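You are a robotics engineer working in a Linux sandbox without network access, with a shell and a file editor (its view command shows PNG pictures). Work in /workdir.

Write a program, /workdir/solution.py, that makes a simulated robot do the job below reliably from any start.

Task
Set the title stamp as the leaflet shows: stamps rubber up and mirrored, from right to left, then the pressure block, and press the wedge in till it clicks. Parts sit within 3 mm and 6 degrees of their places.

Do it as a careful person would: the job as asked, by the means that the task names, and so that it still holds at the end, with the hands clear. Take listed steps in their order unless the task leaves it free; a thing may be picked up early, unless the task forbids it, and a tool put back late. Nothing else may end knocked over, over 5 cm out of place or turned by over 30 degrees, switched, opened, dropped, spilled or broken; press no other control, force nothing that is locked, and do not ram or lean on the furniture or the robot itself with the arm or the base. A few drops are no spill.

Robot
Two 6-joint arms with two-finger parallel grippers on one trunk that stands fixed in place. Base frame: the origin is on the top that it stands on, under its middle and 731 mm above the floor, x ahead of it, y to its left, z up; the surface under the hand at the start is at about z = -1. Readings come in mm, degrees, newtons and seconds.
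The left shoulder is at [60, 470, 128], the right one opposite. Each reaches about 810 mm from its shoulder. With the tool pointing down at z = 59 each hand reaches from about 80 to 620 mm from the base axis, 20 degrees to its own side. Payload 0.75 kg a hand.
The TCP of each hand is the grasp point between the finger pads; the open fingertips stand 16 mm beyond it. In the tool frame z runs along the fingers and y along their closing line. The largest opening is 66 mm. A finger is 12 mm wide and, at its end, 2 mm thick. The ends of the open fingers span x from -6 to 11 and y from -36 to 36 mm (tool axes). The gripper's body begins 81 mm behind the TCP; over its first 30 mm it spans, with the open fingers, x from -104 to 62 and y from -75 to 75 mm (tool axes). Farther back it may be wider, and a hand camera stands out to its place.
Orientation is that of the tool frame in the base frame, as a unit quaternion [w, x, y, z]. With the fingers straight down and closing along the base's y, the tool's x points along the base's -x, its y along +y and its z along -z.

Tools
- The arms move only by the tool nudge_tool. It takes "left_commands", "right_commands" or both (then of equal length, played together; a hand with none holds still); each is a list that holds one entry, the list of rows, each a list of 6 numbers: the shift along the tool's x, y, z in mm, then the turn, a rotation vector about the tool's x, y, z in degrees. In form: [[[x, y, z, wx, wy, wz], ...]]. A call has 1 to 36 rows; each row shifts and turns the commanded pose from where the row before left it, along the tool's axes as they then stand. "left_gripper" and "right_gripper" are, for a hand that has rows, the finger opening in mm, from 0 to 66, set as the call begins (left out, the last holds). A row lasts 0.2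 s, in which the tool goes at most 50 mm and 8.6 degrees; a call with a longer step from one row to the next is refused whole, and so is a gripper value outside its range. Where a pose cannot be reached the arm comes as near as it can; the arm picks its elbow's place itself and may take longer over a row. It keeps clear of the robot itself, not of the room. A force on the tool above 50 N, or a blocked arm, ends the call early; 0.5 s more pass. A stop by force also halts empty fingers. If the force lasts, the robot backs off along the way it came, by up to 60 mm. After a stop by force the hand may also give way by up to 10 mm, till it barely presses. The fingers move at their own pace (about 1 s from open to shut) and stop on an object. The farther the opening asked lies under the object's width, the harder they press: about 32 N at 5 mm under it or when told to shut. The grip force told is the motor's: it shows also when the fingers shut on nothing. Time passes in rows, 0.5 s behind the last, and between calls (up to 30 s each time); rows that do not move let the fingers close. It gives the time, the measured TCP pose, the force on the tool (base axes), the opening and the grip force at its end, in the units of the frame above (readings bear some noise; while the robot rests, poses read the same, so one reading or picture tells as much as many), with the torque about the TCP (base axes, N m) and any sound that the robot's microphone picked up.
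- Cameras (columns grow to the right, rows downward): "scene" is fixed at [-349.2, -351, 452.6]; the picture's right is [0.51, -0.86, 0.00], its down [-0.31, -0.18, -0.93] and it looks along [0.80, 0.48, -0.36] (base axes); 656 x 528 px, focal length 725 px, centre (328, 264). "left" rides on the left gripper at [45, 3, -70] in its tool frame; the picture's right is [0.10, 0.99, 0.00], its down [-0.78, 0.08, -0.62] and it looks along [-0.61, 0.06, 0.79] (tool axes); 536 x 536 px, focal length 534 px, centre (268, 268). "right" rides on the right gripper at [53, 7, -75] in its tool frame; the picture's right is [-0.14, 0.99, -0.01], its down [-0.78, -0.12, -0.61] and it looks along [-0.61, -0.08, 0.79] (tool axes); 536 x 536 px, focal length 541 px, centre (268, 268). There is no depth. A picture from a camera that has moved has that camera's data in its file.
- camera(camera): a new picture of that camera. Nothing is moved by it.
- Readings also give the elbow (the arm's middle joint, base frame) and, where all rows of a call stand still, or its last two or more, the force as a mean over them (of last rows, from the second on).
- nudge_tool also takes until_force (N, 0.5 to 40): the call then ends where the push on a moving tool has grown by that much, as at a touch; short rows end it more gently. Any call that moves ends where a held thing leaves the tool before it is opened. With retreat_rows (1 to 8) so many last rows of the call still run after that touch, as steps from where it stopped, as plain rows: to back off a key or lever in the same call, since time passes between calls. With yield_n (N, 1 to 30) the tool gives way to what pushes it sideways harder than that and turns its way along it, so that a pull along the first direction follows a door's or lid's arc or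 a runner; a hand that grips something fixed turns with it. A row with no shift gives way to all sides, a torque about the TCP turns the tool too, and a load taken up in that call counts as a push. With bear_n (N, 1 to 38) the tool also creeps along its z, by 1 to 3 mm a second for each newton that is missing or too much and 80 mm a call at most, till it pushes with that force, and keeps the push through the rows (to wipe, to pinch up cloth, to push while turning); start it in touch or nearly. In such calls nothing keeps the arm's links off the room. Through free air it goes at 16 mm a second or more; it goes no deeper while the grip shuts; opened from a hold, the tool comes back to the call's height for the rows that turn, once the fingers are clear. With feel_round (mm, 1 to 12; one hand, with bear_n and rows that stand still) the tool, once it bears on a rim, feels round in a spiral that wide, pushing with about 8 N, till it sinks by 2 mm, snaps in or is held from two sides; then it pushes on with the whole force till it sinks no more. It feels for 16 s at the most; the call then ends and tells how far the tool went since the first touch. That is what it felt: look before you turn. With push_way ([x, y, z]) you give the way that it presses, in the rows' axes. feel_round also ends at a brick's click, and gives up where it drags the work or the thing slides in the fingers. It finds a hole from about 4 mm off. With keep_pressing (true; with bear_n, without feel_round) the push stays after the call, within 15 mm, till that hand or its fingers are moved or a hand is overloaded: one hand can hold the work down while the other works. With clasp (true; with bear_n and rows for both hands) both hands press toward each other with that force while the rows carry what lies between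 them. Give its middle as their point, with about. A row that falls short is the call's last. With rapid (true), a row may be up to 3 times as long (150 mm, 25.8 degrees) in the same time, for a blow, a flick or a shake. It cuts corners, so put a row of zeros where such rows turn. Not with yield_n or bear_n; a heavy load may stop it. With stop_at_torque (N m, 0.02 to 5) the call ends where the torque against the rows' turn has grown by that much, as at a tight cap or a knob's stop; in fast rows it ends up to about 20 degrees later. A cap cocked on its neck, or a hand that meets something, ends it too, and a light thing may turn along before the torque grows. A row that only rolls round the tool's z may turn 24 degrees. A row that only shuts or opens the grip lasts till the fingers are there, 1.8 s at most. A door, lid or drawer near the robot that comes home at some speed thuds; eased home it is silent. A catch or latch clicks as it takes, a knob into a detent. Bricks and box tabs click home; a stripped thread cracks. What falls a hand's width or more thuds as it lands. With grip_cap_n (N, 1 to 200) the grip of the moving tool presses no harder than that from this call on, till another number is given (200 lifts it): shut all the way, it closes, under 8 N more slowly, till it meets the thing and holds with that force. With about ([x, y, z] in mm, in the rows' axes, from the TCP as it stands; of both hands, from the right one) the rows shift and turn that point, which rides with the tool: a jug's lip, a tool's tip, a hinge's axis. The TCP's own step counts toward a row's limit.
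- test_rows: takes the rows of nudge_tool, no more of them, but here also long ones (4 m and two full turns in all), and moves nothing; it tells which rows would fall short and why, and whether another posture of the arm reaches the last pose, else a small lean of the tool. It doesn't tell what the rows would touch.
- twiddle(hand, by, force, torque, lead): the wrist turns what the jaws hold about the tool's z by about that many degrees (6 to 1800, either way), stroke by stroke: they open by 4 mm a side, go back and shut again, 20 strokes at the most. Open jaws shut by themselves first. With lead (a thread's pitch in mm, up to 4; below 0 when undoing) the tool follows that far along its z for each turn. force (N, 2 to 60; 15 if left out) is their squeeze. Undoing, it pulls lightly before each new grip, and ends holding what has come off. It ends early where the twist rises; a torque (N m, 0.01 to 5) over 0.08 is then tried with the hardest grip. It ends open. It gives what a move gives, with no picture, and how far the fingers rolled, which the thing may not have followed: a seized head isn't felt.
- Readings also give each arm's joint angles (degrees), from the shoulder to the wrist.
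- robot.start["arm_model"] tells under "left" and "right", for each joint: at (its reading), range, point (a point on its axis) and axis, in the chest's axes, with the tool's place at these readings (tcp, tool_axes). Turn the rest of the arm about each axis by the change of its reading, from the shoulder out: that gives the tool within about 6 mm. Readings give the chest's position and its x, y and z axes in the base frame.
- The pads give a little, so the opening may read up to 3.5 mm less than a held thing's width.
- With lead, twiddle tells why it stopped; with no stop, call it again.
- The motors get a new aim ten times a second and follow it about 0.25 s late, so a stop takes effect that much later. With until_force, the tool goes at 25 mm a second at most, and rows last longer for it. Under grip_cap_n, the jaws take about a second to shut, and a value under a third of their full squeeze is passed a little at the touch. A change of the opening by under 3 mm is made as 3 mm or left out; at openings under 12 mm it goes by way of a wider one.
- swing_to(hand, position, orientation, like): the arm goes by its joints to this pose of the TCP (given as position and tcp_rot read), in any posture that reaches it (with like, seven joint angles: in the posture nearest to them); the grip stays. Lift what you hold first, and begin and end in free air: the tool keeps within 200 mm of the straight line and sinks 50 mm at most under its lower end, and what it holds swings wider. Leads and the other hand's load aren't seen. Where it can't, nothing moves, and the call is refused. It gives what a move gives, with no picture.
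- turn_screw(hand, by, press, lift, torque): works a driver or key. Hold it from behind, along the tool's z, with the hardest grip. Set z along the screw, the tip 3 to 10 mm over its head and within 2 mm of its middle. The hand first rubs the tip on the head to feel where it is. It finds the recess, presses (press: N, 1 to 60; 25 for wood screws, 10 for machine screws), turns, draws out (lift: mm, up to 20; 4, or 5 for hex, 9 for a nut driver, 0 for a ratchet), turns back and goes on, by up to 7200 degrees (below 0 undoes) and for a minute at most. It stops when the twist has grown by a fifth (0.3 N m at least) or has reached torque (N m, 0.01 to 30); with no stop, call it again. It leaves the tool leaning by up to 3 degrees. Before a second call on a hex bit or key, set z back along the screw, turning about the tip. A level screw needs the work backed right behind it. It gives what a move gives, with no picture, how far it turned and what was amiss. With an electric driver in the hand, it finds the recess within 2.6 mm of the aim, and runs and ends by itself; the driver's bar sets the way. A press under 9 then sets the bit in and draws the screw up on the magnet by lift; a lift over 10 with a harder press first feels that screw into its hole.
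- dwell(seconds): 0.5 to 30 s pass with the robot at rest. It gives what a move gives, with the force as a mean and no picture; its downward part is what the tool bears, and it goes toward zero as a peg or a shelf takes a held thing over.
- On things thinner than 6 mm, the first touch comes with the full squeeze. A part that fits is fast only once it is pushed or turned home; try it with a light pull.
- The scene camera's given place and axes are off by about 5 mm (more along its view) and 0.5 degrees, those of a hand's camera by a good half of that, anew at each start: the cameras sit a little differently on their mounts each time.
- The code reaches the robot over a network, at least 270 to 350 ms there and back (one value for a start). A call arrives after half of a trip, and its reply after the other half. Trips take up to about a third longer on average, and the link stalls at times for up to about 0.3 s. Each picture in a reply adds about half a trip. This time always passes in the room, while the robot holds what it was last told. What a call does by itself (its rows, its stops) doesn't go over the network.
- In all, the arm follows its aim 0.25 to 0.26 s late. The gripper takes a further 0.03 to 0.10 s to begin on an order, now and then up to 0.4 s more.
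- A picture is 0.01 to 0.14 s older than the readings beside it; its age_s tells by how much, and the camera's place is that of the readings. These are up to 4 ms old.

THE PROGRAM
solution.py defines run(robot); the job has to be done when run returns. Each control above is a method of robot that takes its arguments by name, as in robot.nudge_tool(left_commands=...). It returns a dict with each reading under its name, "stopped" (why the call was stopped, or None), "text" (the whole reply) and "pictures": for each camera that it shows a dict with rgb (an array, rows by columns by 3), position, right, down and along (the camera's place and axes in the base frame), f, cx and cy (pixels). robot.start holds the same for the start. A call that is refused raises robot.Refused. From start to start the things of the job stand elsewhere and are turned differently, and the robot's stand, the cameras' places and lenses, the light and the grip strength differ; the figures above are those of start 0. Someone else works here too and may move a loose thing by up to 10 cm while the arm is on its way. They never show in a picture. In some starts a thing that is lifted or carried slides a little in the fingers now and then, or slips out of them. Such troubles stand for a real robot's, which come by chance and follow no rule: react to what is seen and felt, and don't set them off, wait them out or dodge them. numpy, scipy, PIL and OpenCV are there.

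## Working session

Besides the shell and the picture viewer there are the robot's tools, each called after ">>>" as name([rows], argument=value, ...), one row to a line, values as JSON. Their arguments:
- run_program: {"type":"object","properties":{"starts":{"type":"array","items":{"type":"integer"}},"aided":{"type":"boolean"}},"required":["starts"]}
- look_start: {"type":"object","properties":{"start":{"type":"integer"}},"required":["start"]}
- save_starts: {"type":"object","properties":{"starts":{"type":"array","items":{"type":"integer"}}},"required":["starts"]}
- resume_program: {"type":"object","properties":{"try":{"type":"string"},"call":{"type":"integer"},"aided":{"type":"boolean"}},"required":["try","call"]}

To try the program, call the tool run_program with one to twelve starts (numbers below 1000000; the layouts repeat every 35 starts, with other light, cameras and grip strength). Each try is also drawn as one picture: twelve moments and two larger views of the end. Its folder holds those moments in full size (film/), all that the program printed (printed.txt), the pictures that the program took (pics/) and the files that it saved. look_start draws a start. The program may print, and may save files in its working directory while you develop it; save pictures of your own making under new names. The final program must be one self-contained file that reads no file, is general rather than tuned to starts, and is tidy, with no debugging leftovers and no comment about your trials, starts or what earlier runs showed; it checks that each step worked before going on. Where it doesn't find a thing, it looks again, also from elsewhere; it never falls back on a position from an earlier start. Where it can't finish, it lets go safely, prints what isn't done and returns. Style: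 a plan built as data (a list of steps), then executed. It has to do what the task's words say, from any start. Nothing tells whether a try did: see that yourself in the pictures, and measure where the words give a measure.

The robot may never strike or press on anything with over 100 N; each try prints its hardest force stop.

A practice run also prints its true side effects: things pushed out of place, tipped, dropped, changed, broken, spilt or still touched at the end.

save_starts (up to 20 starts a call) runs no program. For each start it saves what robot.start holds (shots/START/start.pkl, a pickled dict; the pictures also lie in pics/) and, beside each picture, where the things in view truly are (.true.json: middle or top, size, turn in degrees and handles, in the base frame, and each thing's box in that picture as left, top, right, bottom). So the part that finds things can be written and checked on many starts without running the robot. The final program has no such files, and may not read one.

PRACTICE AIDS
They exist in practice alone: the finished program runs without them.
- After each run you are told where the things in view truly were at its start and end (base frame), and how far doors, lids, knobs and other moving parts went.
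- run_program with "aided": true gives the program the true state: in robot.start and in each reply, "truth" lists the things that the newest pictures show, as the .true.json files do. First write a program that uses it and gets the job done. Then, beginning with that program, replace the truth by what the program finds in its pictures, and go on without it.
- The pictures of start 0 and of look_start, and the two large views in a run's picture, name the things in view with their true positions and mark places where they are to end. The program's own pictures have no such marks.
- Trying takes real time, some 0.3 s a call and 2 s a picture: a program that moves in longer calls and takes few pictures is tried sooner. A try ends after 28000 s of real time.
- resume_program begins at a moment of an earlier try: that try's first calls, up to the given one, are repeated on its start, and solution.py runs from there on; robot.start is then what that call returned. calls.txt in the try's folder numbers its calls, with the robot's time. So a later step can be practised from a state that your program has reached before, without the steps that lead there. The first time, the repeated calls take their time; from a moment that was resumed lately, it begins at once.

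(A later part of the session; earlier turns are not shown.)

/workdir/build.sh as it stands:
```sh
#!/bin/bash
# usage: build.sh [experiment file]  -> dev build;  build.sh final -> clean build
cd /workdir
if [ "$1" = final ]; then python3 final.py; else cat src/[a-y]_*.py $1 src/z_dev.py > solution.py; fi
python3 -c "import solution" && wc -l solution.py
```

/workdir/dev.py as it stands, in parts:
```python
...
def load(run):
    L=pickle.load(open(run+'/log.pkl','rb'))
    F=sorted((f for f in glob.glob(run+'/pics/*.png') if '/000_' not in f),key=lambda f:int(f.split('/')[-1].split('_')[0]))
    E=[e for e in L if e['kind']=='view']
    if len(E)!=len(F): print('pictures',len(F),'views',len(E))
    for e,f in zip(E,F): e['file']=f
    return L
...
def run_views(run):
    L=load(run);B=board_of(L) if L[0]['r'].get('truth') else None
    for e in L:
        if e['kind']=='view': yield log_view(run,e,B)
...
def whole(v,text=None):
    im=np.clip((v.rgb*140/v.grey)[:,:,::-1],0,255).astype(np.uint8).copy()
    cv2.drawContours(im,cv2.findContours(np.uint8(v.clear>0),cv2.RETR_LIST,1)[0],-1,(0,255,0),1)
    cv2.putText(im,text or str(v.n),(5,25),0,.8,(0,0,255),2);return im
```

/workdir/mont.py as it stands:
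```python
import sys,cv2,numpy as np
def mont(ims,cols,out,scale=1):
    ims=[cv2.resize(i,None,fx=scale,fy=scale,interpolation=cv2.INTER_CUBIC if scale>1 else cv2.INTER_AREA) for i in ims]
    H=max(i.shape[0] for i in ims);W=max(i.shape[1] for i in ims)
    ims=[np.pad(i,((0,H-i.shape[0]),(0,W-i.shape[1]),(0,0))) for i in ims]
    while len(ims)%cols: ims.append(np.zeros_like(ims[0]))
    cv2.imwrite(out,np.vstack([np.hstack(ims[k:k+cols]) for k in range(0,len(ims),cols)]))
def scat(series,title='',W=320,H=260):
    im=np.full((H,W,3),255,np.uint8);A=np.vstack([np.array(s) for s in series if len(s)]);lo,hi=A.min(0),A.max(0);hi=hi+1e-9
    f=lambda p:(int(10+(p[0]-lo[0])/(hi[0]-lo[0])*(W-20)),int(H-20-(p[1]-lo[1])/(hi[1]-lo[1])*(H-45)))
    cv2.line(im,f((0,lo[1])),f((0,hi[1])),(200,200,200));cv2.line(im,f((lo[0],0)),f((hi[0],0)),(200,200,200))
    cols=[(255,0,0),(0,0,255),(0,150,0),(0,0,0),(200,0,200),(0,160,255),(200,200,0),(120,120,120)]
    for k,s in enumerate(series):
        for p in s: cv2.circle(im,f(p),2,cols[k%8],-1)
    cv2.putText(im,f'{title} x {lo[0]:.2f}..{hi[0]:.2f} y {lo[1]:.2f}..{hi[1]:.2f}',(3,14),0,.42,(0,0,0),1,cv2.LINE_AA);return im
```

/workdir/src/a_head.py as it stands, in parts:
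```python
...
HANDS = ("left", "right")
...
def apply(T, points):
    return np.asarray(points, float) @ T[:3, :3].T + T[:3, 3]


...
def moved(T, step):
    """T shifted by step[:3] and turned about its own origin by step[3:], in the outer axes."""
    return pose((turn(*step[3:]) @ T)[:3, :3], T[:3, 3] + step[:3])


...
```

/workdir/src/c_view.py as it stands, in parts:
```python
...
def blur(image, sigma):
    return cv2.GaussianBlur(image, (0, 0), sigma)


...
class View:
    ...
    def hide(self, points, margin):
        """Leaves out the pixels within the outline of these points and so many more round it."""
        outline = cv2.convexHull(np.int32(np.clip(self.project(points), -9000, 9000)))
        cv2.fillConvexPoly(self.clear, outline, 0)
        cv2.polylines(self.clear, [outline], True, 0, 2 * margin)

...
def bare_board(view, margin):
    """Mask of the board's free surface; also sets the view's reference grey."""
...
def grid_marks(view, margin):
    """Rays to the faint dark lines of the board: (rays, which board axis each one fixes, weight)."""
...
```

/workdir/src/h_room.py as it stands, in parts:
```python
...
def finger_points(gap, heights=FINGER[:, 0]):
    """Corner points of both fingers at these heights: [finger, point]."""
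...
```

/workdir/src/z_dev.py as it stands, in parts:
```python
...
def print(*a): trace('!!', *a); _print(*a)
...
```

```bash
cd /workdir && cat dev.py rep.py t16.py && timeout 500 python3 t16.py 2>&1 | tail -45
```

```text
import glob,pickle,time
exec(''.join(open(f).read() for f in sorted(glob.glob('/workdir/src/[a-y]_*.py'))))
def trace(*a): pass
from mont import *
np.set_printoptions(precision=2,suppress=True,linewidth=190)
DATA=[f'runs/006_start{s}' for s in(2,11,15,34)]+[f'runs/005_start{s}' for s in(1,3,10,15,22,33)]
def things(r):
    T=r['truth'];return T['things'] if isinstance(T,dict) else T
def board_of(L):
    H=[t for t in things(L[0]['r']) if t['name']=='stamp holder'][0]
    return shift(*H['centre'][:2],H['foot_top_z'][0])@turn(z=H['yaw'])
def dark_mask(v):
    g=blur(v.rgb.max(2),1.5);m=(g<.5*np.median(v.rgb[:150].max(2))).astype(np.uint8)
    n,l=cv2.connectedComponents(cv2.morphologyEx(m,cv2.MORPH_OPEN,np.ones((9,9))))
    keep=set(l[200:,0])|set(l[200:,-1]);keep.discard(0)
    v.clear*=~grown(np.isin(l,list(keep)),13)
def param_fit(groups,make,p0,sd,reaches=(1.5,1,.7,.5,.5,.4,.4),hidden=None):
    "groups: list of [views,T]; shared shape params"
    p=np.array(p0,float);n=len(p)
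    for reach in reaches:
        N=np.diag(1/np.array(sd,float)**2*np.ones(n));b=N@(p0-p);w=make(p);ws=[make(p+1e-4*np.eye(n)[i]) for i in range(n)]
        for g in groups:
            g[1]=T=fit_wire(g[0],w,g[1],reaches=(reach,),hidden=hidden)[0];NN=np.eye(n+3)*1e-6;bb=np.zeros(n+3)
            for v in g[0]:
                px=max(1.5,reach*v.focal/min(170,norm(T[:3,3]-v.eye[:3,3])));ac,off,wt,st=edge_offsets(v,contrast_image(v,.6),w,T,px,hidden)
                h=v.project(apply(T,w.ends.mean(1)))
                J=np.array([((v.project(apply(T,x.ends.mean(1)))-h)*ac).sum(1)/1e-4 for x in ws]+[((v.project(apply(moved(T,1e-3*f),w.ends.mean(1)))-h)*ac).sum(1)/1e-3 for f in FLAT])
                t=wt*st/(1+(off/(.5*px))**4)/8;NN+=(J*t)@J.T;bb+=J@(t*off)
            K=NN[:n,n:]@np.linalg.inv(NN[n:,n:]);N+=NN[:n,:n]-K@NN[n:,:n];b+=bb[:n]-K@bb[n:]
        p=p+np.linalg.solve(N,b)
    return p,np.sqrt(np.diag(np.linalg.inv(N)))
def draw(v,wire,T,size=300,mm=50,c=None,hidden=None,text=''):
    c=T[:3,3] if c is None else np.array(c,float);px=v.project(c);k=norm(c-v.eye[:3,3])/v.focal*size/mm;M=np.array([[-k,0,size/2+k*px[0]],[0,-k,size/2+k*px[1]]])
    im=cv2.warpAffine(np.clip((v.rgb*140/v.grey)[:,:,::-1]*(.7+.3*v.clear[...,None]),0,255).astype(np.uint8),M,(size,size),flags=cv2.INTER_CUBIC)
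    if wire is not None:
      P,_,w,seen=wire.probes(v,T[None],hidden=hidden)
      for p in P[0][(w[0]>0)[:,None]&seen[0]]: cv2.circle(im,tuple(((M@[*p,1])*16).astype(int)),12,(0,255,0),-1,cv2.LINE_AA,4)
    for j,t in enumerate(text.split('\n')): cv2.putText(im,t,(3,12+13*j),0,.4,(255,255,255),3);cv2.putText(im,t,(3,12+13*j),0,.4,(0,0,0))
    return im
def data_views(run):
    out=pickle.load(open('eyes.pkl','rb'));L=pickle.load(open(run+'/log.pkl','rb'));B=board_of(L)
    for r in out[run]:
        if r['tag']=='fric' or r['tag']=='finger' and L[r['i']]['r'][r['h']+'_finger_gap']<60: continue
        e=L[r['i']];v=View(e['p'],r['eye']);dark_mask(v);bare_board(v,6);v.info=r;v.B=B;v.things=things(e);v.e=e
        yield v

def load(run):
    L=pickle.load(open(run+'/log.pkl','rb'))
    F=sorted((f for f in glob.glob(run+'/pics/*.png') if '/000_' not in f),key=lambda f:int(f.split('/')[-1].split('_')[0]))
    E=[e for e in L if e['kind']=='view']
    if len(E)!=len(F): print('pictures',len(F),'views',len(E))
    for e,f in zip(E,F): e['file']=f
    return L
def log_view(run,e,B=None):
    rgb=cv2.imread(e['file'])[:,:,::-1]
    v=View(dict(rgb=rgb,f=e['focal'],cx=e['centre'][0]+.5,cy=e['centre'][1]+.5),e['eye']);v.grey=e['grey'];v.on_grid=e['on_grid']
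    v.tool=e['eye']@inverse(e['mount'])
    for f in finger_points(e['gap']): v.hide(apply(v.tool,f),6)
    v.e=e;v.n=e['n'];v.B=B;v.things=things(e) if e['truth'] else []
    return v
def run_views(run):
    L=load(run);B=board_of(L) if L[0]['r'].get('truth') else None
    for e in L:
        if e['kind']=='view': yield log_view(run,e,B)
def view_n(run,n): return log_view(run,[e for e in load(run) if e['kind']=='view' and e['n']==n][0])
def whole(v,text=None):
    im=np.clip((v.rgb*140/v.grey)[:,:,::-1],0,255).astype(np.uint8).copy()
    cv2.drawContours(im,cv2.findContours(np.uint8(v.clear>0),cv2.RETR_LIST,1)[0],-1,(0,255,0),1)
    cv2.putText(im,text or str(v.n),(5,25),0,.8,(0,0,255),2);return im
"""summary of runs: python3 rep.py 013"""
import sys,glob,re,pickle,numpy as np
for r in sorted(glob.glob(f'runs/{sys.argv[1]}_start*'),key=lambda r:int(r.split('start')[1])):
    T=open(r+'/trace.txt').read().split('\n')
    P=[l for l in T if l.startswith('  press')]
    print(r[5:],'|',' ; '.join(l[:110] for l in T if l.startswith(('CALL','inspected')) and 'inspected block' not in l and 'inspected wedge' not in l),'|',P[-1][8:] if P else '')
from dev import *
import json
class R:
    def __init__(s,n): s.start=pickle.load(open(f'shots/{n}/start.pkl','rb'))
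def layout(n):
    T={}
    for f in glob.glob(f'shots/{n}/pics/*.true.json'):
        for t in json.load(open(f))['things']:
            if 'size' in t: T[(t['name'],*t['centre'])]=t
    T=list(T.values());H=[t for t in T if t['name']=='stamp holder'][0];B=shift(*H['centre'][:2],H['foot_top_z'][0])@turn(z=H['yaw']);P=[]
    for t in T:
        if max(t['size'])>40: continue
        k=KINDS[{'letter':'M','spare':'A','pressure':'block','locking':'wedge'}.get(t['name'].split()[0],t['name'].split()[0])]
        X=inverse(B)@shift(*t['centre'])@turn(z=t['yaw'])
        P.append(Part(k,k.resting(turn(y=-t['tilt']),*X[:2,3],turn_of(X)[2],level_at(X[:3,3])),named=k.is_stamp and not t['tilt']))
    return B,P
if __name__=='__main__':
  for n in range(35):
    B,P=layout(n);room=Room();room.loose=P;hands=[Hand(R(n),h,room) for h in HANDS];out=[];t0=time.time()
    for h in hands: h.arm.rough_base=inverse(B)
    for name,x in(('M',102.5),('heart',12.5),('star',-41.5),('M',-77.5),('block',-93.5),('wedge',-106)):
        ps=[p for p in room.loose if p.kind.name==name]
        if not ps: continue
        p=max(ps,key=lambda p:-p.place[0]*x);slot=shift(x,0,10+p.kind.half[2]+(6 if name=='wedge' else 0));txt=name[0]+':'
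        if name=='block': room.loose=[q for q in room.loose if q.kind.name in('A','block','wedge')]
        for i in range(5):
            m=plan_move(hands,room,p,slot)
            if not m: txt+='FAIL';break
            tl=lambda T:round(np.degrees(np.arccos(min(1,-(T@m.grip)[2,2]))))
            txt+=f"{m.hand.name[0]}{tl(p.pose)}>{tl(m.goal)} "
            if m.final: break
            p.pose=m.goal;p.named=p.upright and p.kind.is_stamp
        room.loose.remove(p);out.append(txt)
    print(n,B[:2,3],''.join(out),round(time.time()-t0))
0 [323. 120.] M:l0>0 h:l0>0 s:l0>0 M:r0>0 l0>0 b:l0>0 w:l0>0 l38>52  1
1 [301.  55.] M:l0>0 h:l8>8 s:l0>0 M:r0>0 l0>0 b:l8>8 w:r8>8 l37>53  1
2 [289.  75.] M:l0>0 h:r8>8 s:l0>0 M:r0>0 l0>0 b:l0>0 w:l37>53  1
3 [278. -10.] M:l15>15 h:r0>0 s:l8>8 M:r8>8 b:l8>8 w:r0>0 l38>52  1
4 [288. -19.] M:l23>23 h:r0>0 s:l8>8 M:r0>0 b:l0>0 w:l38>52  0
5 [220.  -6.] M:l15>15 h:r0>0 s:l0>0 M:r0>0 b:l0>0 w:r0>0 l38>52  1
6 [305.  18.] M:l15>15 h:r0>0 s:l0>0 M:r15>15 b:l8>8 w:r8>8 l38>52  1
7 [308.  -3.] M:l15>15 h:r0>0 s:l0>0 M:r8>8 b:r8>8 l0>0 w:r0>0 l37>53  1
8 [300. 123.] M:l0>0 h:l0>0 s:l0>0 M:r0>0 l0>0 b:l0>0 w:l38>52  1
9 [276.   6.] M:l15>15 h:r0>0 s:l0>0 M:r8>8 b:l8>8 w:r0>0 l37>53  1
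10 [ 293. -106.] M:l0>0 r0>0 h:r8>8 s:r0>0 M:r0>0 b:r0>0 w:r37>53 r0>0  1
11 [263. -51.] M:l0>0 r0>0 h:r0>0 s:l0>0 M:r0>0 b:r0>0 w:l38>52  1
12 [319. -47.] M:l0>0 r0>0 h:r0>0 s:l8>8 M:r0>0 b:r0>0 w:r8>8 l37>53  1
13 [265. -28.] M:l23>23 h:r0>0 s:l0>0 M:r0>0 b:r0>0 w:r0>0 l38>52  1
14 [304.  26.] M:l15>15 h:r0>0 s:l0>0 M:r0>0 l45>45 l0>0 b:r8>8 l0>0 w:r0>0 l38>52  2
15 [291.  11.] M:l15>15 h:r0>0 s:l0>0 M:r15>15 b:l0>0 w:l15>15  0
16 [324.  40.] M:l8>8 h:r0>0 s:l0>0 M:r0>0 l0>0 b:r15>15 l0>0 w:r0>0 l38>52  1
17 [246. -39.] M:l0>0 r0>0 h:r0>0 s:l0>0 M:r0>0 b:r0>0 w:l38>52  1
18 [282. -57.] M:l0>0 r0>0 h:r0>0 s:l0>0 M:r0>0 b:r0>0 w:r0>0 l38>52  1
19 [321. -49.] M:l0>0 r0>0 h:r0>0 s:r0>0 M:r0>0 b:l23>23 w:r38>52 l0>0  1
20 [308. -39.] M:l0>0 r0>0 h:r0>0 s:l0>0 M:r0>0 b:r15>15 w:r0>0 l38>52  1
21 [326.  92.] M:l0>0 h:l8>8 s:l0>0 M:r0>0 l0>0 b:l8>8 w:r15>15 l38>52  1
22 [232. -33.] M:l0>0 r0>0 s:l0>0 M:r0>0 b:l0>0 w:r0>0 r37>53 l0>0  1
23 [300.  -1.] M:l15>15 h:r0>0 s:l0>0 M:r0>0 l0>0 b:l23>23 w:l38>52  1
24 [291. -17.] M:l23>23 h:r0>0 s:l0>0 M:r8>8 b:l0>0 w:l38>52  0
25 [313.  -4.] M:l15>15 h:r0>0 s:l0>0 M:r8>8 b:l8>8 w:r0>0 l38>52  1
26 [312.  -8.] M:l23>23 h:r0>0 s:l0>0 M:r8>8 b:l8>8 w:r0>0 l38>52  1
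27 [311.  35.] M:l8>8 h:r0>0 s:l8>8 M:r0>0 l0>0 b:r8>8 l0>0 w:r0>0 l38>52  1
28 [305.  43.] M:l8>8 h:r0>0 s:l0>0 M:r0>0 l0>0 b:l0>0 w:l15>15 l38>52  1
29 [312.  -9.] M:l23>23 h:r0>0 s:l0>0 M:r8>8 b:l0>0 w:r38>52 l0>0  0
30 [304.   4.] M:l15>15 h:r0>0 s:l0>0 M:r15>15 b:l15>15 w:l37>53  1
31 [334. -80.] M:l0>0 r0>0 h:r0>0 s:r15>15 M:r0>0 b:r0>0 w:r0>0 l38>52  1
32 [336.  82.] M:l0>0 h:r0>0 l0>0 s:l0>0 M:r0>0 l0>0 b:l0>0 w:l37>53  1
33 [252.   5.] M:l8>8 h:r0>0 s:l0>0 M:r8>8 b:l0>0 w:r45>45 l0>0  1
34 [255. -50.] M:l0>0 r0>0 h:r0>0 s:l0>0 M:r0>0 b:r0>0 w:r38>53 l0>0  1
```

```bash
cd /workdir && ./build.sh
```

```text
1686 solution.py
```

>>> run_program(starts=[13,17,18,19,20,21], aided=true)

```text
start 13: the program ran to its end; ended at 925 s after 420 calls; force stops 0; side effects: none; picture: runs/018_start13/film.png
truly, at the start (base frame, mm): letter stamp middle [266.0, 223.0, 23.0], turned -10.0 degrees; letter stamp middle [272.0, -293.0, 23.0], turned 68.0 degrees; letter stamp middle [245.0, 116.0, 23.0], turned 144.0 degrees; letter stamp middle [379.0, -308.0, 23.0], turned -88.0 degrees; letter stamp middle [225.0, 328.0, 23.0], turned -79.0 degrees; heart stamp middle [193.0, -193.0, 23.0], turned -153.0 degrees; letter stamp middle [294.0, 160.0, 23.0], turned 4.0 degrees; letter stamp middle [232.0, -344.0, 23.0], turned 177.0 degrees; star stamp middle [342.0, 104.0, 23.0], turned -58.0 degrees; letter stamp middle [378.0, -178.0, 23.0], turned 68.0 degrees; letter stamp middle [194.0, 196.0, 23.0], turned -132.0 degrees; pressure block middle [409.0, -15.0, 21.0], turned 160.0 degrees; locking wedge middle [384.0, -82.0, 13.0], turned -157.0 degrees; spare peg middle [360.0, -253.0, 23.0], turned -91.0 degrees; stamp holder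 middle [265.0, -28.0, 19.0], turned -78.0 degrees; setting board middle [295.0, -21.0, 4.0], turned -78.0 degrees
truly, at the end (base frame, mm): letter stamp middle [253.0, 31.0, 33.0], turned -78.0 degrees; letter stamp middle [283.0, -110.0, 33.0], turned 102.0 degrees; letter stamp middle [279.0, -92.0, 33.0], turned 102.0 degrees; letter stamp middle [275.0, -75.0, 33.0], turned -78.0 degrees; letter stamp middle [272.0, -57.0, 33.0], turned 102.0 degrees; heart stamp middle [268.0, -40.0, 33.0], turned -78.0 degrees; letter stamp middle [264.0, -22.0, 33.0], turned -78.0 degrees; letter stamp middle [260.0, -4.0, 33.0], turned -78.0 degrees; star stamp middle [257.0, 13.0, 33.0], turned -78.0 degrees; letter stamp middle [286.0, -128.0, 33.0], turned -78.0 degrees; letter stamp middle [249.0, 48.0, 33.0], turned -78.0 degrees; pressure block middle [246.0, 64.0, 31.0], turned -78.0 degrees; locking wedge middle [243.0, 77.0, 34.0], turned 101.0 degrees; spare peg middle [178.0, 260.0, 23.0], turned -86.0 degrees; spare peg middle [360.0, -253.0, 23.0], turned -91.0 degrees; pink baby t-shirt middle [411.0, -555.0, 13.0], its own corners (two of the hem, then the upper outer ends) [[463.0, -572.0, -8.0], [410.0, -614.0, -8.0], [370.0, -593.0, -9.0], [474.0, -473.0, -9.0]], the middle of its top edge [384.0, -568.0, 20.0], 28% lying open
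The title is set and the wedge has clicked.
cpu 66 calls 420

start 17: the program ran to its end; ended at 168 s after 55 calls; force stops 0; side effects: none; picture: runs/018_start17/film.png
truly, at the start (base frame, mm): letter stamp middle [241.0, 192.0, 25.0], turned 68.0 degrees; letter stamp middle [294.0, -312.0, 25.0], turned 166.0 degrees; letter stamp middle [121.0, 145.0, 25.0], turned 2.0 degrees; letter stamp middle [375.0, -357.0, 25.0], turned 63.0 degrees; letter stamp middle [189.0, 328.0, 25.0], turned -82.0 degrees; heart stamp middle [216.0, -205.0, 25.0], turned -148.0 degrees; letter stamp middle [275.0, 172.0, 25.0], turned -166.0 degrees; letter stamp middle [310.0, -370.0, 25.0], turned 44.0 degrees; star stamp middle [338.0, 56.0, 25.0], turned -156.0 degrees; letter stamp middle [327.0, -171.0, 25.0], turned 7.0 degrees; pressure block middle [351.0, -54.0, 23.0], turned -37.0 degrees; locking wedge middle [417.0, -105.0, 15.0], turned -61.0 degrees; spare peg middle [341.0, -264.0, 25.0], turned -91.0 degrees; stamp holder middle [246.0, -39.0, 21.0], turned -78.0 degrees; setting board middle [276.0, -33.0, 6.0], turned -78.0 degrees; title stamp leaflet middle [539.0, 25.0, 125.0], turned -78.0 degrees
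truly, at the end (base frame, mm): letter stamp middle [241.0, 192.0, 25.0], turned 68.0 degrees; letter stamp middle [294.0, -312.0, 25.0], turned 166.0 degrees; letter stamp middle [121.0, 145.0, 25.0], turned 2.0 degrees; letter stamp middle [375.0, -357.0, 25.0], turned 63.0 degrees; letter stamp middle [189.0, 328.0, 25.0], turned -82.0 degrees; heart stamp middle [216.0, -205.0, 25.0], turned -148.0 degrees; letter stamp middle [275.0, 172.0, 25.0], turned -166.0 degrees; letter stamp middle [310.0, -370.0, 25.0], turned 44.0 degrees; star stamp middle [338.0, 56.0, 25.0], turned -156.0 degrees; letter stamp middle [327.0, -171.0, 25.0], turned 7.0 degrees; letter stamp middle [105.0, 185.0, 25.0], turned 18.0 degrees; pressure block middle [351.0, -54.0, 23.0], turned -37.0 degrees; locking wedge middle [417.0, -105.0, 15.0], turned -61.0 degrees; spare peg middle [341.0, -264.0, 25.0], turned -91.0 degrees; spare peg middle [158.0, 249.0, 25.0], turned -86.0 degrees; pink baby t-shirt middle [393.0, -566.0, 15.0], its own corners (two of the hem, then the upper outer ends) [[446.0, -582.0, -6.0], [393.0, -625.0, -6.0], [353.0, -604.0, -7.0], [456.0, -484.0, -7.0]], the middle of its top edge [367.0, -579.0, 22.0], 28% lying open
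The title stamp is not finished: the right camera does not find the holder.
cpu 12 calls 55

start 18: the program ran to its end; ended at 964 s after 430 calls; force stops 0; side effects: none; picture: runs/018_start18/film.png
truly, at the start (base frame, mm): letter stamp middle [307.0, 238.0, 29.0], turned 43.0 degrees; letter stamp middle [314.0, -325.0, 29.0], turned -114.0 degrees; letter stamp middle [155.0, 99.0, 29.0], turned -159.0 degrees; letter stamp middle [397.0, -341.0, 29.0], turned 137.0 degrees; letter stamp middle [266.0, 319.0, 29.0], turned -176.0 degrees; heart stamp middle [220.0, -228.0, 29.0], turned -152.0 degrees; letter stamp middle [291.0, 125.0, 29.0], turned -13.0 degrees; letter stamp middle [292.0, -401.0, 29.0], turned 99.0 degrees; star stamp middle [416.0, 41.0, 29.0], turned -77.0 degrees; letter stamp middle [357.0, -156.0, 29.0], turned -54.0 degrees; letter stamp middle [179.0, 185.0, 29.0], turned -178.0 degrees; pressure block middle [414.0, -21.0, 27.0], turned 124.0 degrees; locking wedge middle [445.0, -116.0, 19.0], turned 134.0 degrees; spare peg middle [197.0, 232.0, 29.0], turned -87.0 degrees; stamp holder middle [282.0, -57.0, 25.0], turned -79.0 degrees; spare peg middle [373.0, -283.0, 29.0], turned -92.0 degrees
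truly, at the end (base frame, mm): letter stamp middle [270.0, 1.0, 39.0], turned -79.0 degrees; letter stamp middle [298.0, -140.0, 39.0], turned -79.0 degrees; letter stamp middle [295.0, -122.0, 39.0], turned 101.0 degrees; letter stamp middle [291.0, -105.0, 39.0], turned -79.0 degrees; letter stamp middle [288.0, -87.0, 39.0], turned -79.0 degrees; heart stamp middle [284.0, -69.0, 39.0], turned -79.0 degrees; letter stamp middle [281.0, -52.0, 39.0], turned -79.0 degrees; letter stamp middle [277.0, -34.0, 39.0], turned -79.0 degrees; star stamp middle [274.0, -16.0, 39.0], turned -79.0 degrees; letter stamp middle [302.0, -158.0, 39.0], turned -79.0 degrees; letter stamp middle [266.0, 19.0, 39.0], turned -79.0 degrees; pressure block middle [264.0, 35.0, 37.0], turned 101.0 degrees; locking wedge middle [261.0, 47.0, 40.0], turned 101.0 degrees; spare peg middle [373.0, -283.0, 29.0], turned -92.0 degrees; spare peg middle [197.0, 232.0, 29.0], turned -87.0 degrees; pink baby t-shirt middle [421.0, -585.0, 18.0], its own corners (two of the hem, then the upper outer ends) [[473.0, -603.0, -2.0], [420.0, -644.0, -2.0], [380.0, -623.0, -3.0], [485.0, -504.0, -3.0]], the middle of its top edge [394.0, -598.0, 26.0], 28% lying open
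The title is set and the wedge has clicked.
cpu 61 calls 430

start 19: the program ran to its end; ended at 949 s after 428 calls; force stops 0; side effects: none; picture: runs/018_start19/film.png
truly, at the start (base frame, mm): letter stamp middle [372.0, 185.0, 33.0], turned -131.0 degrees; letter stamp middle [267.0, -300.0, 33.0], turned -114.0 degrees; letter stamp middle [216.0, 33.0, 33.0], turned 162.0 degrees; letter stamp middle [389.0, -336.0, 33.0], turned -140.0 degrees; letter stamp middle [324.0, 270.0, 33.0], turned 126.0 degrees; heart stamp middle [218.0, -191.0, 33.0], turned 114.0 degrees; letter stamp middle [361.0, 106.0, 33.0], turned 95.0 degrees; letter stamp middle [256.0, -339.0, 33.0], turned 147.0 degrees; star stamp middle [413.0, -17.0, 33.0], turned -106.0 degrees; letter stamp middle [408.0, -239.0, 33.0], turned 59.0 degrees; letter stamp middle [212.0, 177.0, 33.0], turned 63.0 degrees; pressure block middle [453.0, -29.0, 31.0], turned -48.0 degrees; locking wedge middle [447.0, -98.0, 23.0], turned 0.0 degrees; spare peg middle [389.0, -284.0, 33.0], turned -98.0 degrees; spare peg middle [268.0, 247.0, 33.0], turned -93.0 degrees; stamp holder middle [321.0, -49.0, 29.0], turned -85.0 degrees
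truly, at the end (base frame, mm): letter stamp middle [316.0, 10.0, 43.0], turned -84.0 degrees; letter stamp middle [330.0, -134.0, 43.0], turned -85.0 degrees; letter stamp middle [328.0, -116.0, 43.0], turned 95.0 degrees; letter stamp middle [326.0, -98.0, 43.0], turned -85.0 degrees; letter stamp middle [325.0, -80.0, 43.0], turned 96.0 degrees; heart stamp middle [323.0, -62.0, 43.0], turned -84.0 degrees; letter stamp middle [322.0, -44.0, 43.0], turned 96.0 degrees; letter stamp middle [320.0, -26.0, 43.0], turned -84.0 degrees; star stamp middle [318.0, -8.0, 43.0], turned -84.0 degrees; letter stamp middle [331.0, -152.0, 43.0], turned -85.0 degrees; letter stamp middle [315.0, 28.0, 43.0], turned -84.0 degrees; pressure block middle [313.0, 44.0, 41.0], turned -84.0 degrees; locking wedge middle [312.0, 57.0, 44.0], turned 97.0 degrees; spare peg middle [268.0, 247.0, 33.0], turned -93.0 degrees; spare peg middle [389.0, -284.0, 33.0], turned -98.0 degrees; pink baby t-shirt middle [405.0, -589.0, 22.0], its own corners (two of the hem, then the upper outer ends) [[455.0, -612.0, 2.0], [398.0, -648.0, 2.0], [360.0, -623.0, 1.0], [477.0, -515.0, 1.0]], the middle of its top edge [377.0, -599.0, 30.0], 28% lying open
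The title is set and the wedge has clicked.
cpu 68 calls 428

start 20: the program ran to its end; ended at 961 s after 430 calls; force stops 0; side effects: none; picture: runs/018_start20/film.png
truly, at the start (base frame, mm): letter stamp middle [290.0, 235.0, 26.0], turned 11.0 degrees; letter stamp middle [335.0, -280.0, 26.0], turned -151.0 degrees; letter stamp middle [222.0, 97.0, 26.0], turned 30.0 degrees; letter stamp middle [397.0, -329.0, 26.0], turned -159.0 degrees; letter stamp middle [233.0, 309.0, 26.0], turned -104.0 degrees; heart stamp middle [264.0, -249.0, 26.0], turned -178.0 degrees; letter stamp middle [330.0, 144.0, 26.0], turned -43.0 degrees; letter stamp middle [289.0, -313.0, 26.0], turned -152.0 degrees; star stamp middle [465.0, 76.0, 26.0], turned 176.0 degrees; letter stamp middle [385.0, -132.0, 26.0], turned 86.0 degrees; letter stamp middle [186.0, 208.0, 26.0], turned 151.0 degrees; pressure block middle [456.0, -9.0, 24.0], turned -112.0 degrees; locking wedge middle [476.0, -109.0, 16.0], turned -161.0 degrees; spare peg middle [398.0, -266.0, 26.0], turned -92.0 degrees; stamp holder middle [308.0, -39.0, 22.0], turned -79.0 degrees; setting board middle [338.0, -33.0, 7.0], turned -79.0 degrees
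truly, at the end (base frame, mm): letter stamp middle [298.0, 19.0, 36.0], turned -79.0 degrees; letter stamp middle [325.0, -123.0, 36.0], turned -79.0 degrees; letter stamp middle [321.0, -105.0, 36.0], turned -79.0 degrees; letter stamp middle [318.0, -87.0, 36.0], turned -79.0 degrees; letter stamp middle [315.0, -70.0, 36.0], turned 101.0 degrees; heart stamp middle [311.0, -52.0, 36.0], turned -79.0 degrees; letter stamp middle [308.0, -34.0, 36.0], turned -79.0 degrees; letter stamp middle [304.0, -17.0, 36.0], turned -79.0 degrees; star stamp middle [301.0, 1.0, 36.0], turned -79.0 degrees; letter stamp middle [328.0, -140.0, 36.0], turned -79.0 degrees; letter stamp middle [294.0, 36.0, 36.0], turned -79.0 degrees; pressure block middle [291.0, 52.0, 34.0], turned -79.0 degrees; locking wedge middle [289.0, 65.0, 37.0], turned 101.0 degrees; spare peg middle [226.0, 250.0, 26.0], turned -87.0 degrees; spare peg middle [398.0, -266.0, 26.0], turned -92.0 degrees; pink baby t-shirt middle [444.0, -569.0, 15.0], its own corners (two of the hem, then the upper outer ends) [[496.0, -587.0, -5.0], [442.0, -628.0, -5.0], [403.0, -607.0, -6.0], [508.0, -488.0, -6.0]], the middle of its top edge [417.0, -582.0, 23.0], 28% lying open
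The title is set and the wedge has clicked.
cpu 72 calls 430

start 21: the program ran to its end; ended at 963 s after 455 calls; force stops 0; side effects: none; picture: runs/018_start21/film.png
truly, at the start (base frame, mm): letter stamp middle [429.0, 329.0, 29.0], turned -124.0 degrees; letter stamp middle [189.0, -171.0, 29.0], turned -153.0 degrees; letter stamp middle [244.0, 255.0, 29.0], turned -88.0 degrees; letter stamp middle [319.0, -212.0, 29.0], turned -98.0 degrees; letter stamp middle [423.0, 405.0, 29.0], turned 176.0 degrees; heart stamp middle [224.0, -86.0, 29.0], turned -58.0 degrees; letter stamp middle [388.0, 183.0, 29.0], turned 31.0 degrees; letter stamp middle [194.0, -264.0, 29.0], turned -48.0 degrees; star stamp middle [429.0, 106.0, 29.0], turned -168.0 degrees; letter stamp middle [358.0, -112.0, 29.0], turned -139.0 degrees; letter stamp middle [263.0, 339.0, 29.0], turned -104.0 degrees; pressure block middle [413.0, 29.0, 27.0], turned 130.0 degrees; locking wedge middle [450.0, -8.0, 19.0], turned 176.0 degrees; spare peg middle [340.0, -152.0, 29.0], turned -110.0 degrees; stamp holder middle [326.0, 92.0, 25.0], turned -97.0 degrees; setting board middle [356.0, 88.0, 10.0], turned -97.0 degrees
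truly, at the end (base frame, mm): letter stamp middle [334.0, 150.0, 39.0], turned -98.0 degrees; letter stamp middle [328.0, 97.0, 39.0], turned -97.0 degrees; letter stamp middle [318.0, 26.0, 39.0], turned -97.0 degrees; letter stamp middle [320.0, 43.0, 39.0], turned -97.0 degrees; letter stamp middle [323.0, 61.0, 39.0], turned 83.0 degrees; heart stamp middle [325.0, 79.0, 39.0], turned -97.0 degrees; letter stamp middle [316.0, 8.0, 39.0], turned 83.0 degrees; letter stamp middle [330.0, 115.0, 39.0], turned -97.0 degrees; star stamp middle [332.0, 133.0, 39.0], turned -98.0 degrees; letter stamp middle [313.0, -10.0, 39.0], turned -97.0 degrees; letter stamp middle [337.0, 168.0, 39.0], turned -98.0 degrees; pressure block middle [339.0, 184.0, 37.0], turned 82.0 degrees; locking wedge middle [341.0, 197.0, 40.0], turned 82.0 degrees; pink baby t-shirt middle [287.0, -453.0, 19.0], its own corners (two of the hem, then the upper outer ends) [[331.0, -486.0, -2.0], [267.0, -509.0, -2.0], [236.0, -476.0, -3.0], [374.0, -397.0, -3.0]], the middle of its top edge [258.0, -457.0, 26.0], 28% lying open; spare peg middle [340.0, 393.0, 29.0], turned -105.0 degrees; spare peg middle [340.0, -152.0, 29.0], turned -110.0 degrees
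T: the right hand is held up on its way down
The title is set and the wedge has clicked.
cpu 66 calls 455
```

```bash
cd /workdir && python3 rep.py 018; cat runs/018_start17/trace.txt; grep -n -B12 -A12 "held up" runs/018_start21/trace.txt | cut -c1-220; cat > t25.py <<'E'
from dev import *
V=list(run_views('runs/018_start17'))
print([(v.n,v.e['h'],v.on_grid) for v in V])
mont([whole(v) for v in V if v.e['h']=='right'][:12],4,'view/a.png',0.7)
E
python3 t25.py
```

```text
018_start13 | CALL 406 ['heard: snap'] | 18.00 [-0.09 -0.16 -2.4 ] [1.5, -3.9, 24.1]
018_start17 |  | 
018_start18 | CALL 416 ['heard: snap'] | 22.00 [-0.24  0.22 -2.99] [-0.6, 2.4, 27.7]
018_start19 | CALL 414 ['heard: snap'] | 18.00 [-0.51  0.29 -2.83] [-0.8, 4.3, 22.5]
018_start20 | CALL 416 ['heard: snap'] | 8.00 [-0.25 -0.25 -1.9 ] [2.2, -3.8, 13.7]
018_start21 | CALL 442 ['heard: snap'] | 12.00 [-0.04 -0.53 -2.81] [-1.7, 1.4, 17.1]
holder left [ 50. -75.] [0.63 0.49] 1.00
holder left [0. 0.] [0.5  0.38] 0.99
holder left [0. 0.] [0.61 0.49] 1.00
holder left [0. 0.] [0.52 0.39] 1.00
holder right [-25. 100.] [0.53 0.47] 0.92
!! The title stamp is not finished: the right camera does not find the holder.
!! cpu 12 calls 55
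48-    refit [121] N [ 0.06 -0.02 -0.08  0.01 -0.02 -0.02] 0.69 of 0.69 0.68 0.68 seen 0.73 paint 0.89 glyph 0.63
49-  rim [ 0.85 -0.36 15.72  0.02  0.07 -0.05]
50-  in [ 1.19 -0.09  1.99  0.11 -0.18 -0.12] [0.0, -1.0, 1.8]
51-  slid [ 0.42  0.25  0.77 -0.16  0.21 -0.02] [-3.1, 8.9, -0.3]
52-    refit [128] N [ 0.25  0.04  0.16 -0.    0.14 -0.  ] 0.70 of 0.70 0.74 0.64 seen 0.83 paint 0.83 glyph 0.91
53-SNAP 6 128 set
54-T [302.45  32.23  14.75] right [48.5   0.   24.75] [ 0.  0. -1.] [ 0.  0. -1.] [-1.  0. -0.]
55-    refit [131] T [-0.02  0.1   0.    0.    0.   -0.5 ] 0.90 of 0.90 0.91 0.91 seen 1.00 paint 0.84 glyph 0.96
56-    refit [133] T [-0.22 -0.01  0.    0.    0.   -0.36] 0.89 of 0.89 0.89 0.89 seen 1.00 paint 0.88 glyph 0.95
57-    refit [137] T [-0.24  0.09 -0.09  0.15 -0.12 -0.01] 0.87 of 0.87 0.89 0.89 seen 0.58 paint 0.91 glyph 0.68
58-SNAP 7 137 insert
59-    refit [139] T [ 0.04  0.09  0.06  0.06 -0.01  0.02] 0.86 of 0.86 0.87 0.52 seen 0.58 paint 0.90 glyph 0.70
60:!! T: the right hand is held up on its way down
61-    refit [143] T [ 0.01  0.04  0.07  0.05 -0.05  0.01] 0.86 of 0.86 0.87 0.56 seen 0.58 paint 0.89 glyph 0.71
62-    refit [146] T [ 0.03  0.01 -0.08  0.07 -0.04  0.02] 0.76 of 0.76 0.77 0.69 seen 0.79 paint 0.90 glyph 0.71
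63-  rim [-1.39  1.02 15.14  0.07 -0.09 -0.02]
64-  in [-1.34  0.14  0.6  -0.02  0.15 -0.01] [5.9, 11.0, 2.0]
65-  slid [ 1.18 -0.56  0.99  0.03  0.39  0.02] [6.1, 14.1, 0.2]
66-    refit [156] T [ 0.36 -0.22 -0.32  0.19  0.56 -0.13] 0.71 of 0.62 0.71 0.70 seen 0.81 paint 0.79 glyph 0.91
67-SNAP 8 156 set
68-H [-323.43   55.45   14.75] left [30.5   0.   24.75] [-0.  0. -1.] [ 0. -0. -1.] [-1.  0. -0.]
69-    refit [158] H [0.18 0.1  0.   0.   0.   0.51] 0.80 of 0.80 0.80 0.79 seen 1.00 paint 0.88 glyph 0.95
70-    refit [160] H [ 0.04 -0.03  0.    0.    0.    0.01] 0.91 of 0.91 0.91 0.91 seen 1.00 paint 0.90 glyph 0.90
71-    refit [167] H [-0.16 -0.12 -0.13  0.1  -0.13 -0.04] 0.86 of 0.86 0.88 0.88 seen 0.77 paint 0.87 glyph 0.74
72-SNAP 9 167 insert
[(4, 'left', True), (6, 'left', True), (8, 'left', True), (10, 'left', True), (13, 'right', False), (15, 'right', False), (17, 'right', False), (19, 'right', False), (21, 'right', False), (23, 'right', False), (25, 'right', False), (27, 'right', False), (29, 'right', False), (31, 'right', False), (33, 'right', False), (35, 'right', False), (37, 'right', False), (39, 'right', False), (41, 'right', False), (43, 'right', False), (45, 'right', False), (47, 'right', False), (49, 'right', False), (51, 'right', False), (53, 'right', True)]
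```

View /workdir/view/a.png

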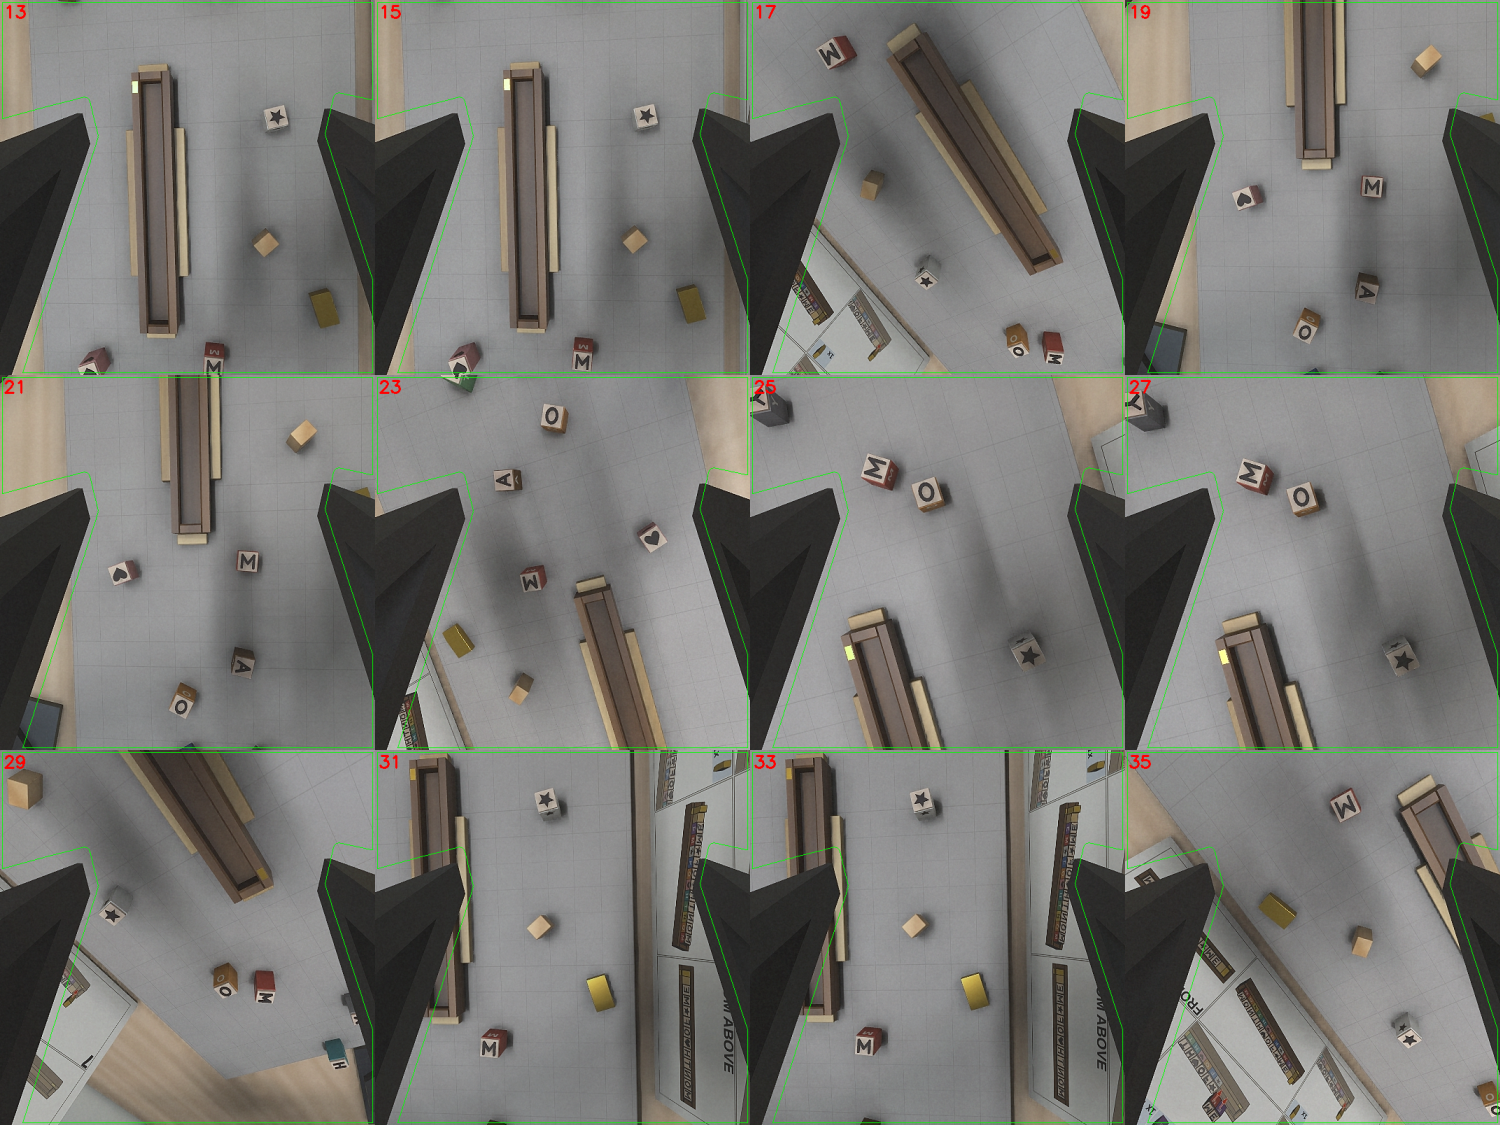

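```bash
cd /workdir && cat > t25.py <<'E'
from dev import *
V=list(run_views('runs/018_start17'))
ims=[]
for v in V[:2]+V[4:12]:
    v.clear[:]=np.pad(np.ones((530,530)),3)
    for f in finger_points(66): v.hide(apply(v.tool,f),25)
    m=grid_marks(v,-150)
    bare=bare_board(v,-150)
    l=np.log(v.light+5);hp=(l-blur(l,2))[bare]
    im=whole(v)
    im[~bare]//=2
    if m is not None:
        for r,a,w in zip(*m): cv2.circle(im,tuple(np.int32(v.centre+v.focal*r[:2])),2 if w>.5 else 1,(0,0,255) if a else (255,0,0),-1)
    print(v.n,v.grey,1.48*np.median(np.abs(hp)),m and (np.bincount(m[1]),m[2].sum()))
    ims.append(im)
mont(ims[1:7],3,'view/a.png',1)
E
python3 t25.py
```

```text
4 [155.38 159.67 168.01] 0.008167991 (array([190, 215]), np.float32(389.72095))
6 [129.2  132.78 139.69] 0.008301373 (array([154, 195]), np.float32(331.5794))
13 [150.79 137.69 135.19] 0.016106624 (array([33, 58]), np.float32(37.734425))
15 [144.17 131.87 129.34] 0.016674729 (array([50, 47]), np.float32(40.5833))
17 [149.86 137.23 134.54] 0.017027235 (array([56, 54]), np.float32(45.20919))
19 [155.49 142.8  140.9 ] 0.015598507 (array([60, 53]), np.float32(49.36716))
21 [162.52 149.47 147.51] 0.014986649 (array([48, 45]), np.float32(38.4357))
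23 [135.7  125.68 123.86] 0.016669083 (array([60, 66]), np.float32(52.68688))
25 [152.5  140.36 137.55] 0.014822922 (array([70, 65]), np.float32(60.07705))
27 [131.54 120.91 118.31] 0.01656252 (array([76, 56]), np.float32(55.448067))
```

View /workdir/view/a.png

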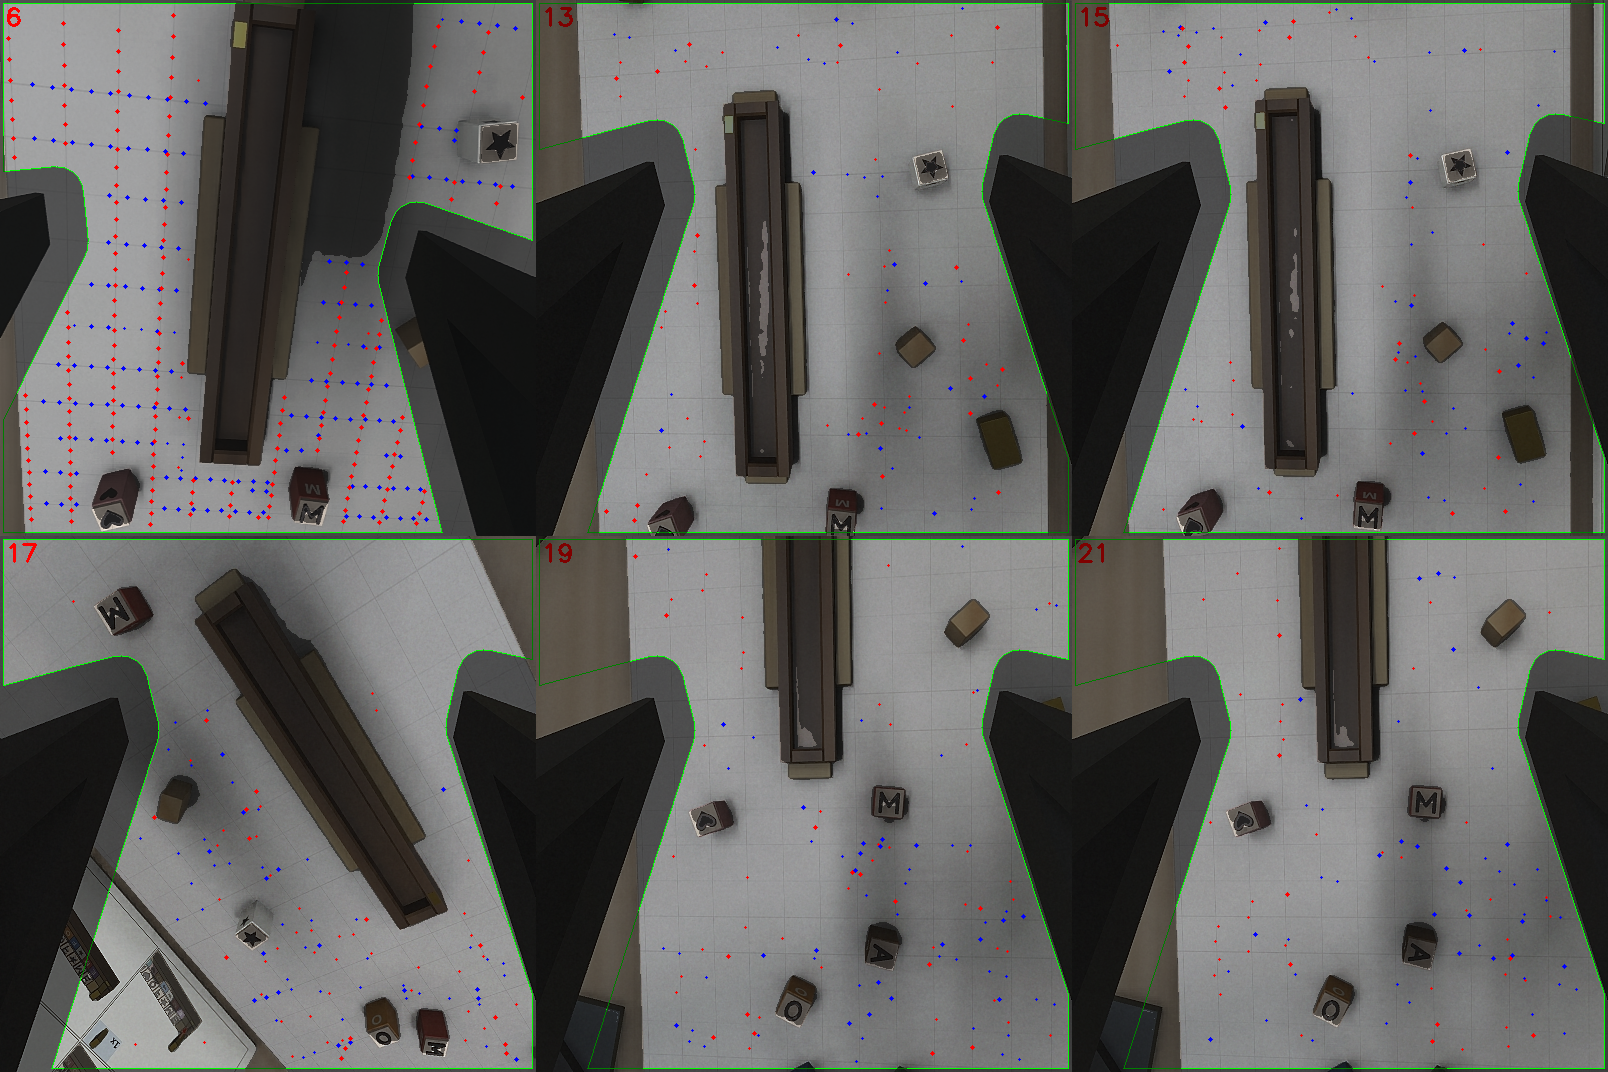

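```bash
cd /workdir && cat > t25.py <<'E'
from dev import *
V=list(run_views('runs/018_start17'))
rng=np.random.default_rng(0)
for v in V[4:8]:
    v.clear[:]=np.pad(np.ones((530,530)),3)
    for f in finger_points(66): v.hide(apply(v.tool,f),25)
    eye=v.eye;o=[]
    for yaw in range(-32,33,4):
        v.eye=moved(eye,np.r_[0,0,0,0,0,yaw]);m=grid_marks(v,-150);o.append(int(m[2].sum()) if m else 0)
    print(v.n,o)
out=[]
for n in range(40):
    S=pickle.load(open(f'shots/{n}/start.pkl','rb'))
    for h in HANDS:
        rgb=S['pictures'][h]['rgb'].astype(np.float32);l=np.log(rgb.mean(2)+5);b=blur(l,2)
        flat=(np.abs(b-blur(l,6))<.01)&(rgb.mean(2)>90)
        out.append((round(1.48*np.median(np.abs((l-b)[flat]))*1000,1),round(1.48*np.median(np.abs((blur(l,.7)-blur(l,3))[flat]))*1000,1),n,h[0]))
out.sort();print([tuple(map(str,o)) for o in out[::8]],[tuple(map(str,o)) for o in out[-10:]])
E
python3 t25.py
```

```text
13 [42, 44, 185, 315, 346, 299, 168, 49, 37, 46, 48, 47, 40, 43, 36, 32, 34]
15 [35, 52, 186, 311, 346, 295, 169, 50, 40, 46, 46, 42, 44, 37, 37, 45, 52]
17 [37, 46, 199, 325, 358, 312, 195, 80, 45, 43, 44, 55, 55, 55, 58, 50, 59]
19 [49, 54, 208, 362, 389, 345, 203, 65, 49, 41, 48, 47, 56, 57, 57, 54, 55]
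[('5.0', '3.9', '19', 'r'), ('6.4', '4.6', '2', 'r'), ('7.3', '4.9', '27', 'r'), ('7.8', '5.3', '38', 'l'), ('8.3', '5.6', '9', 'l'), ('9.6', '6.2', '3', 'l'), ('10.4', '6.7', '5', 'r'), ('12.6', '7.9', '13', 'l'), ('14.1', '8.9', '30', 'l'), ('15.7', '9.6', '25', 'r')] [('15.5', '9.5', '32', 'l'), ('15.6', '9.6', '6', 'r'), ('15.7', '9.6', '25', 'r'), ('16.1', '10.0', '14', 'r'), ('16.6', '10.3', '5', 'l'), ('17.2', '10.4', '31', 'r'), ('17.3', '10.5', '28', 'l'), ('17.7', '10.8', '34', 'r'), ('19.1', '11.7', '8', 'r'), ('21.6', '12.6', '32', 'r')]
```

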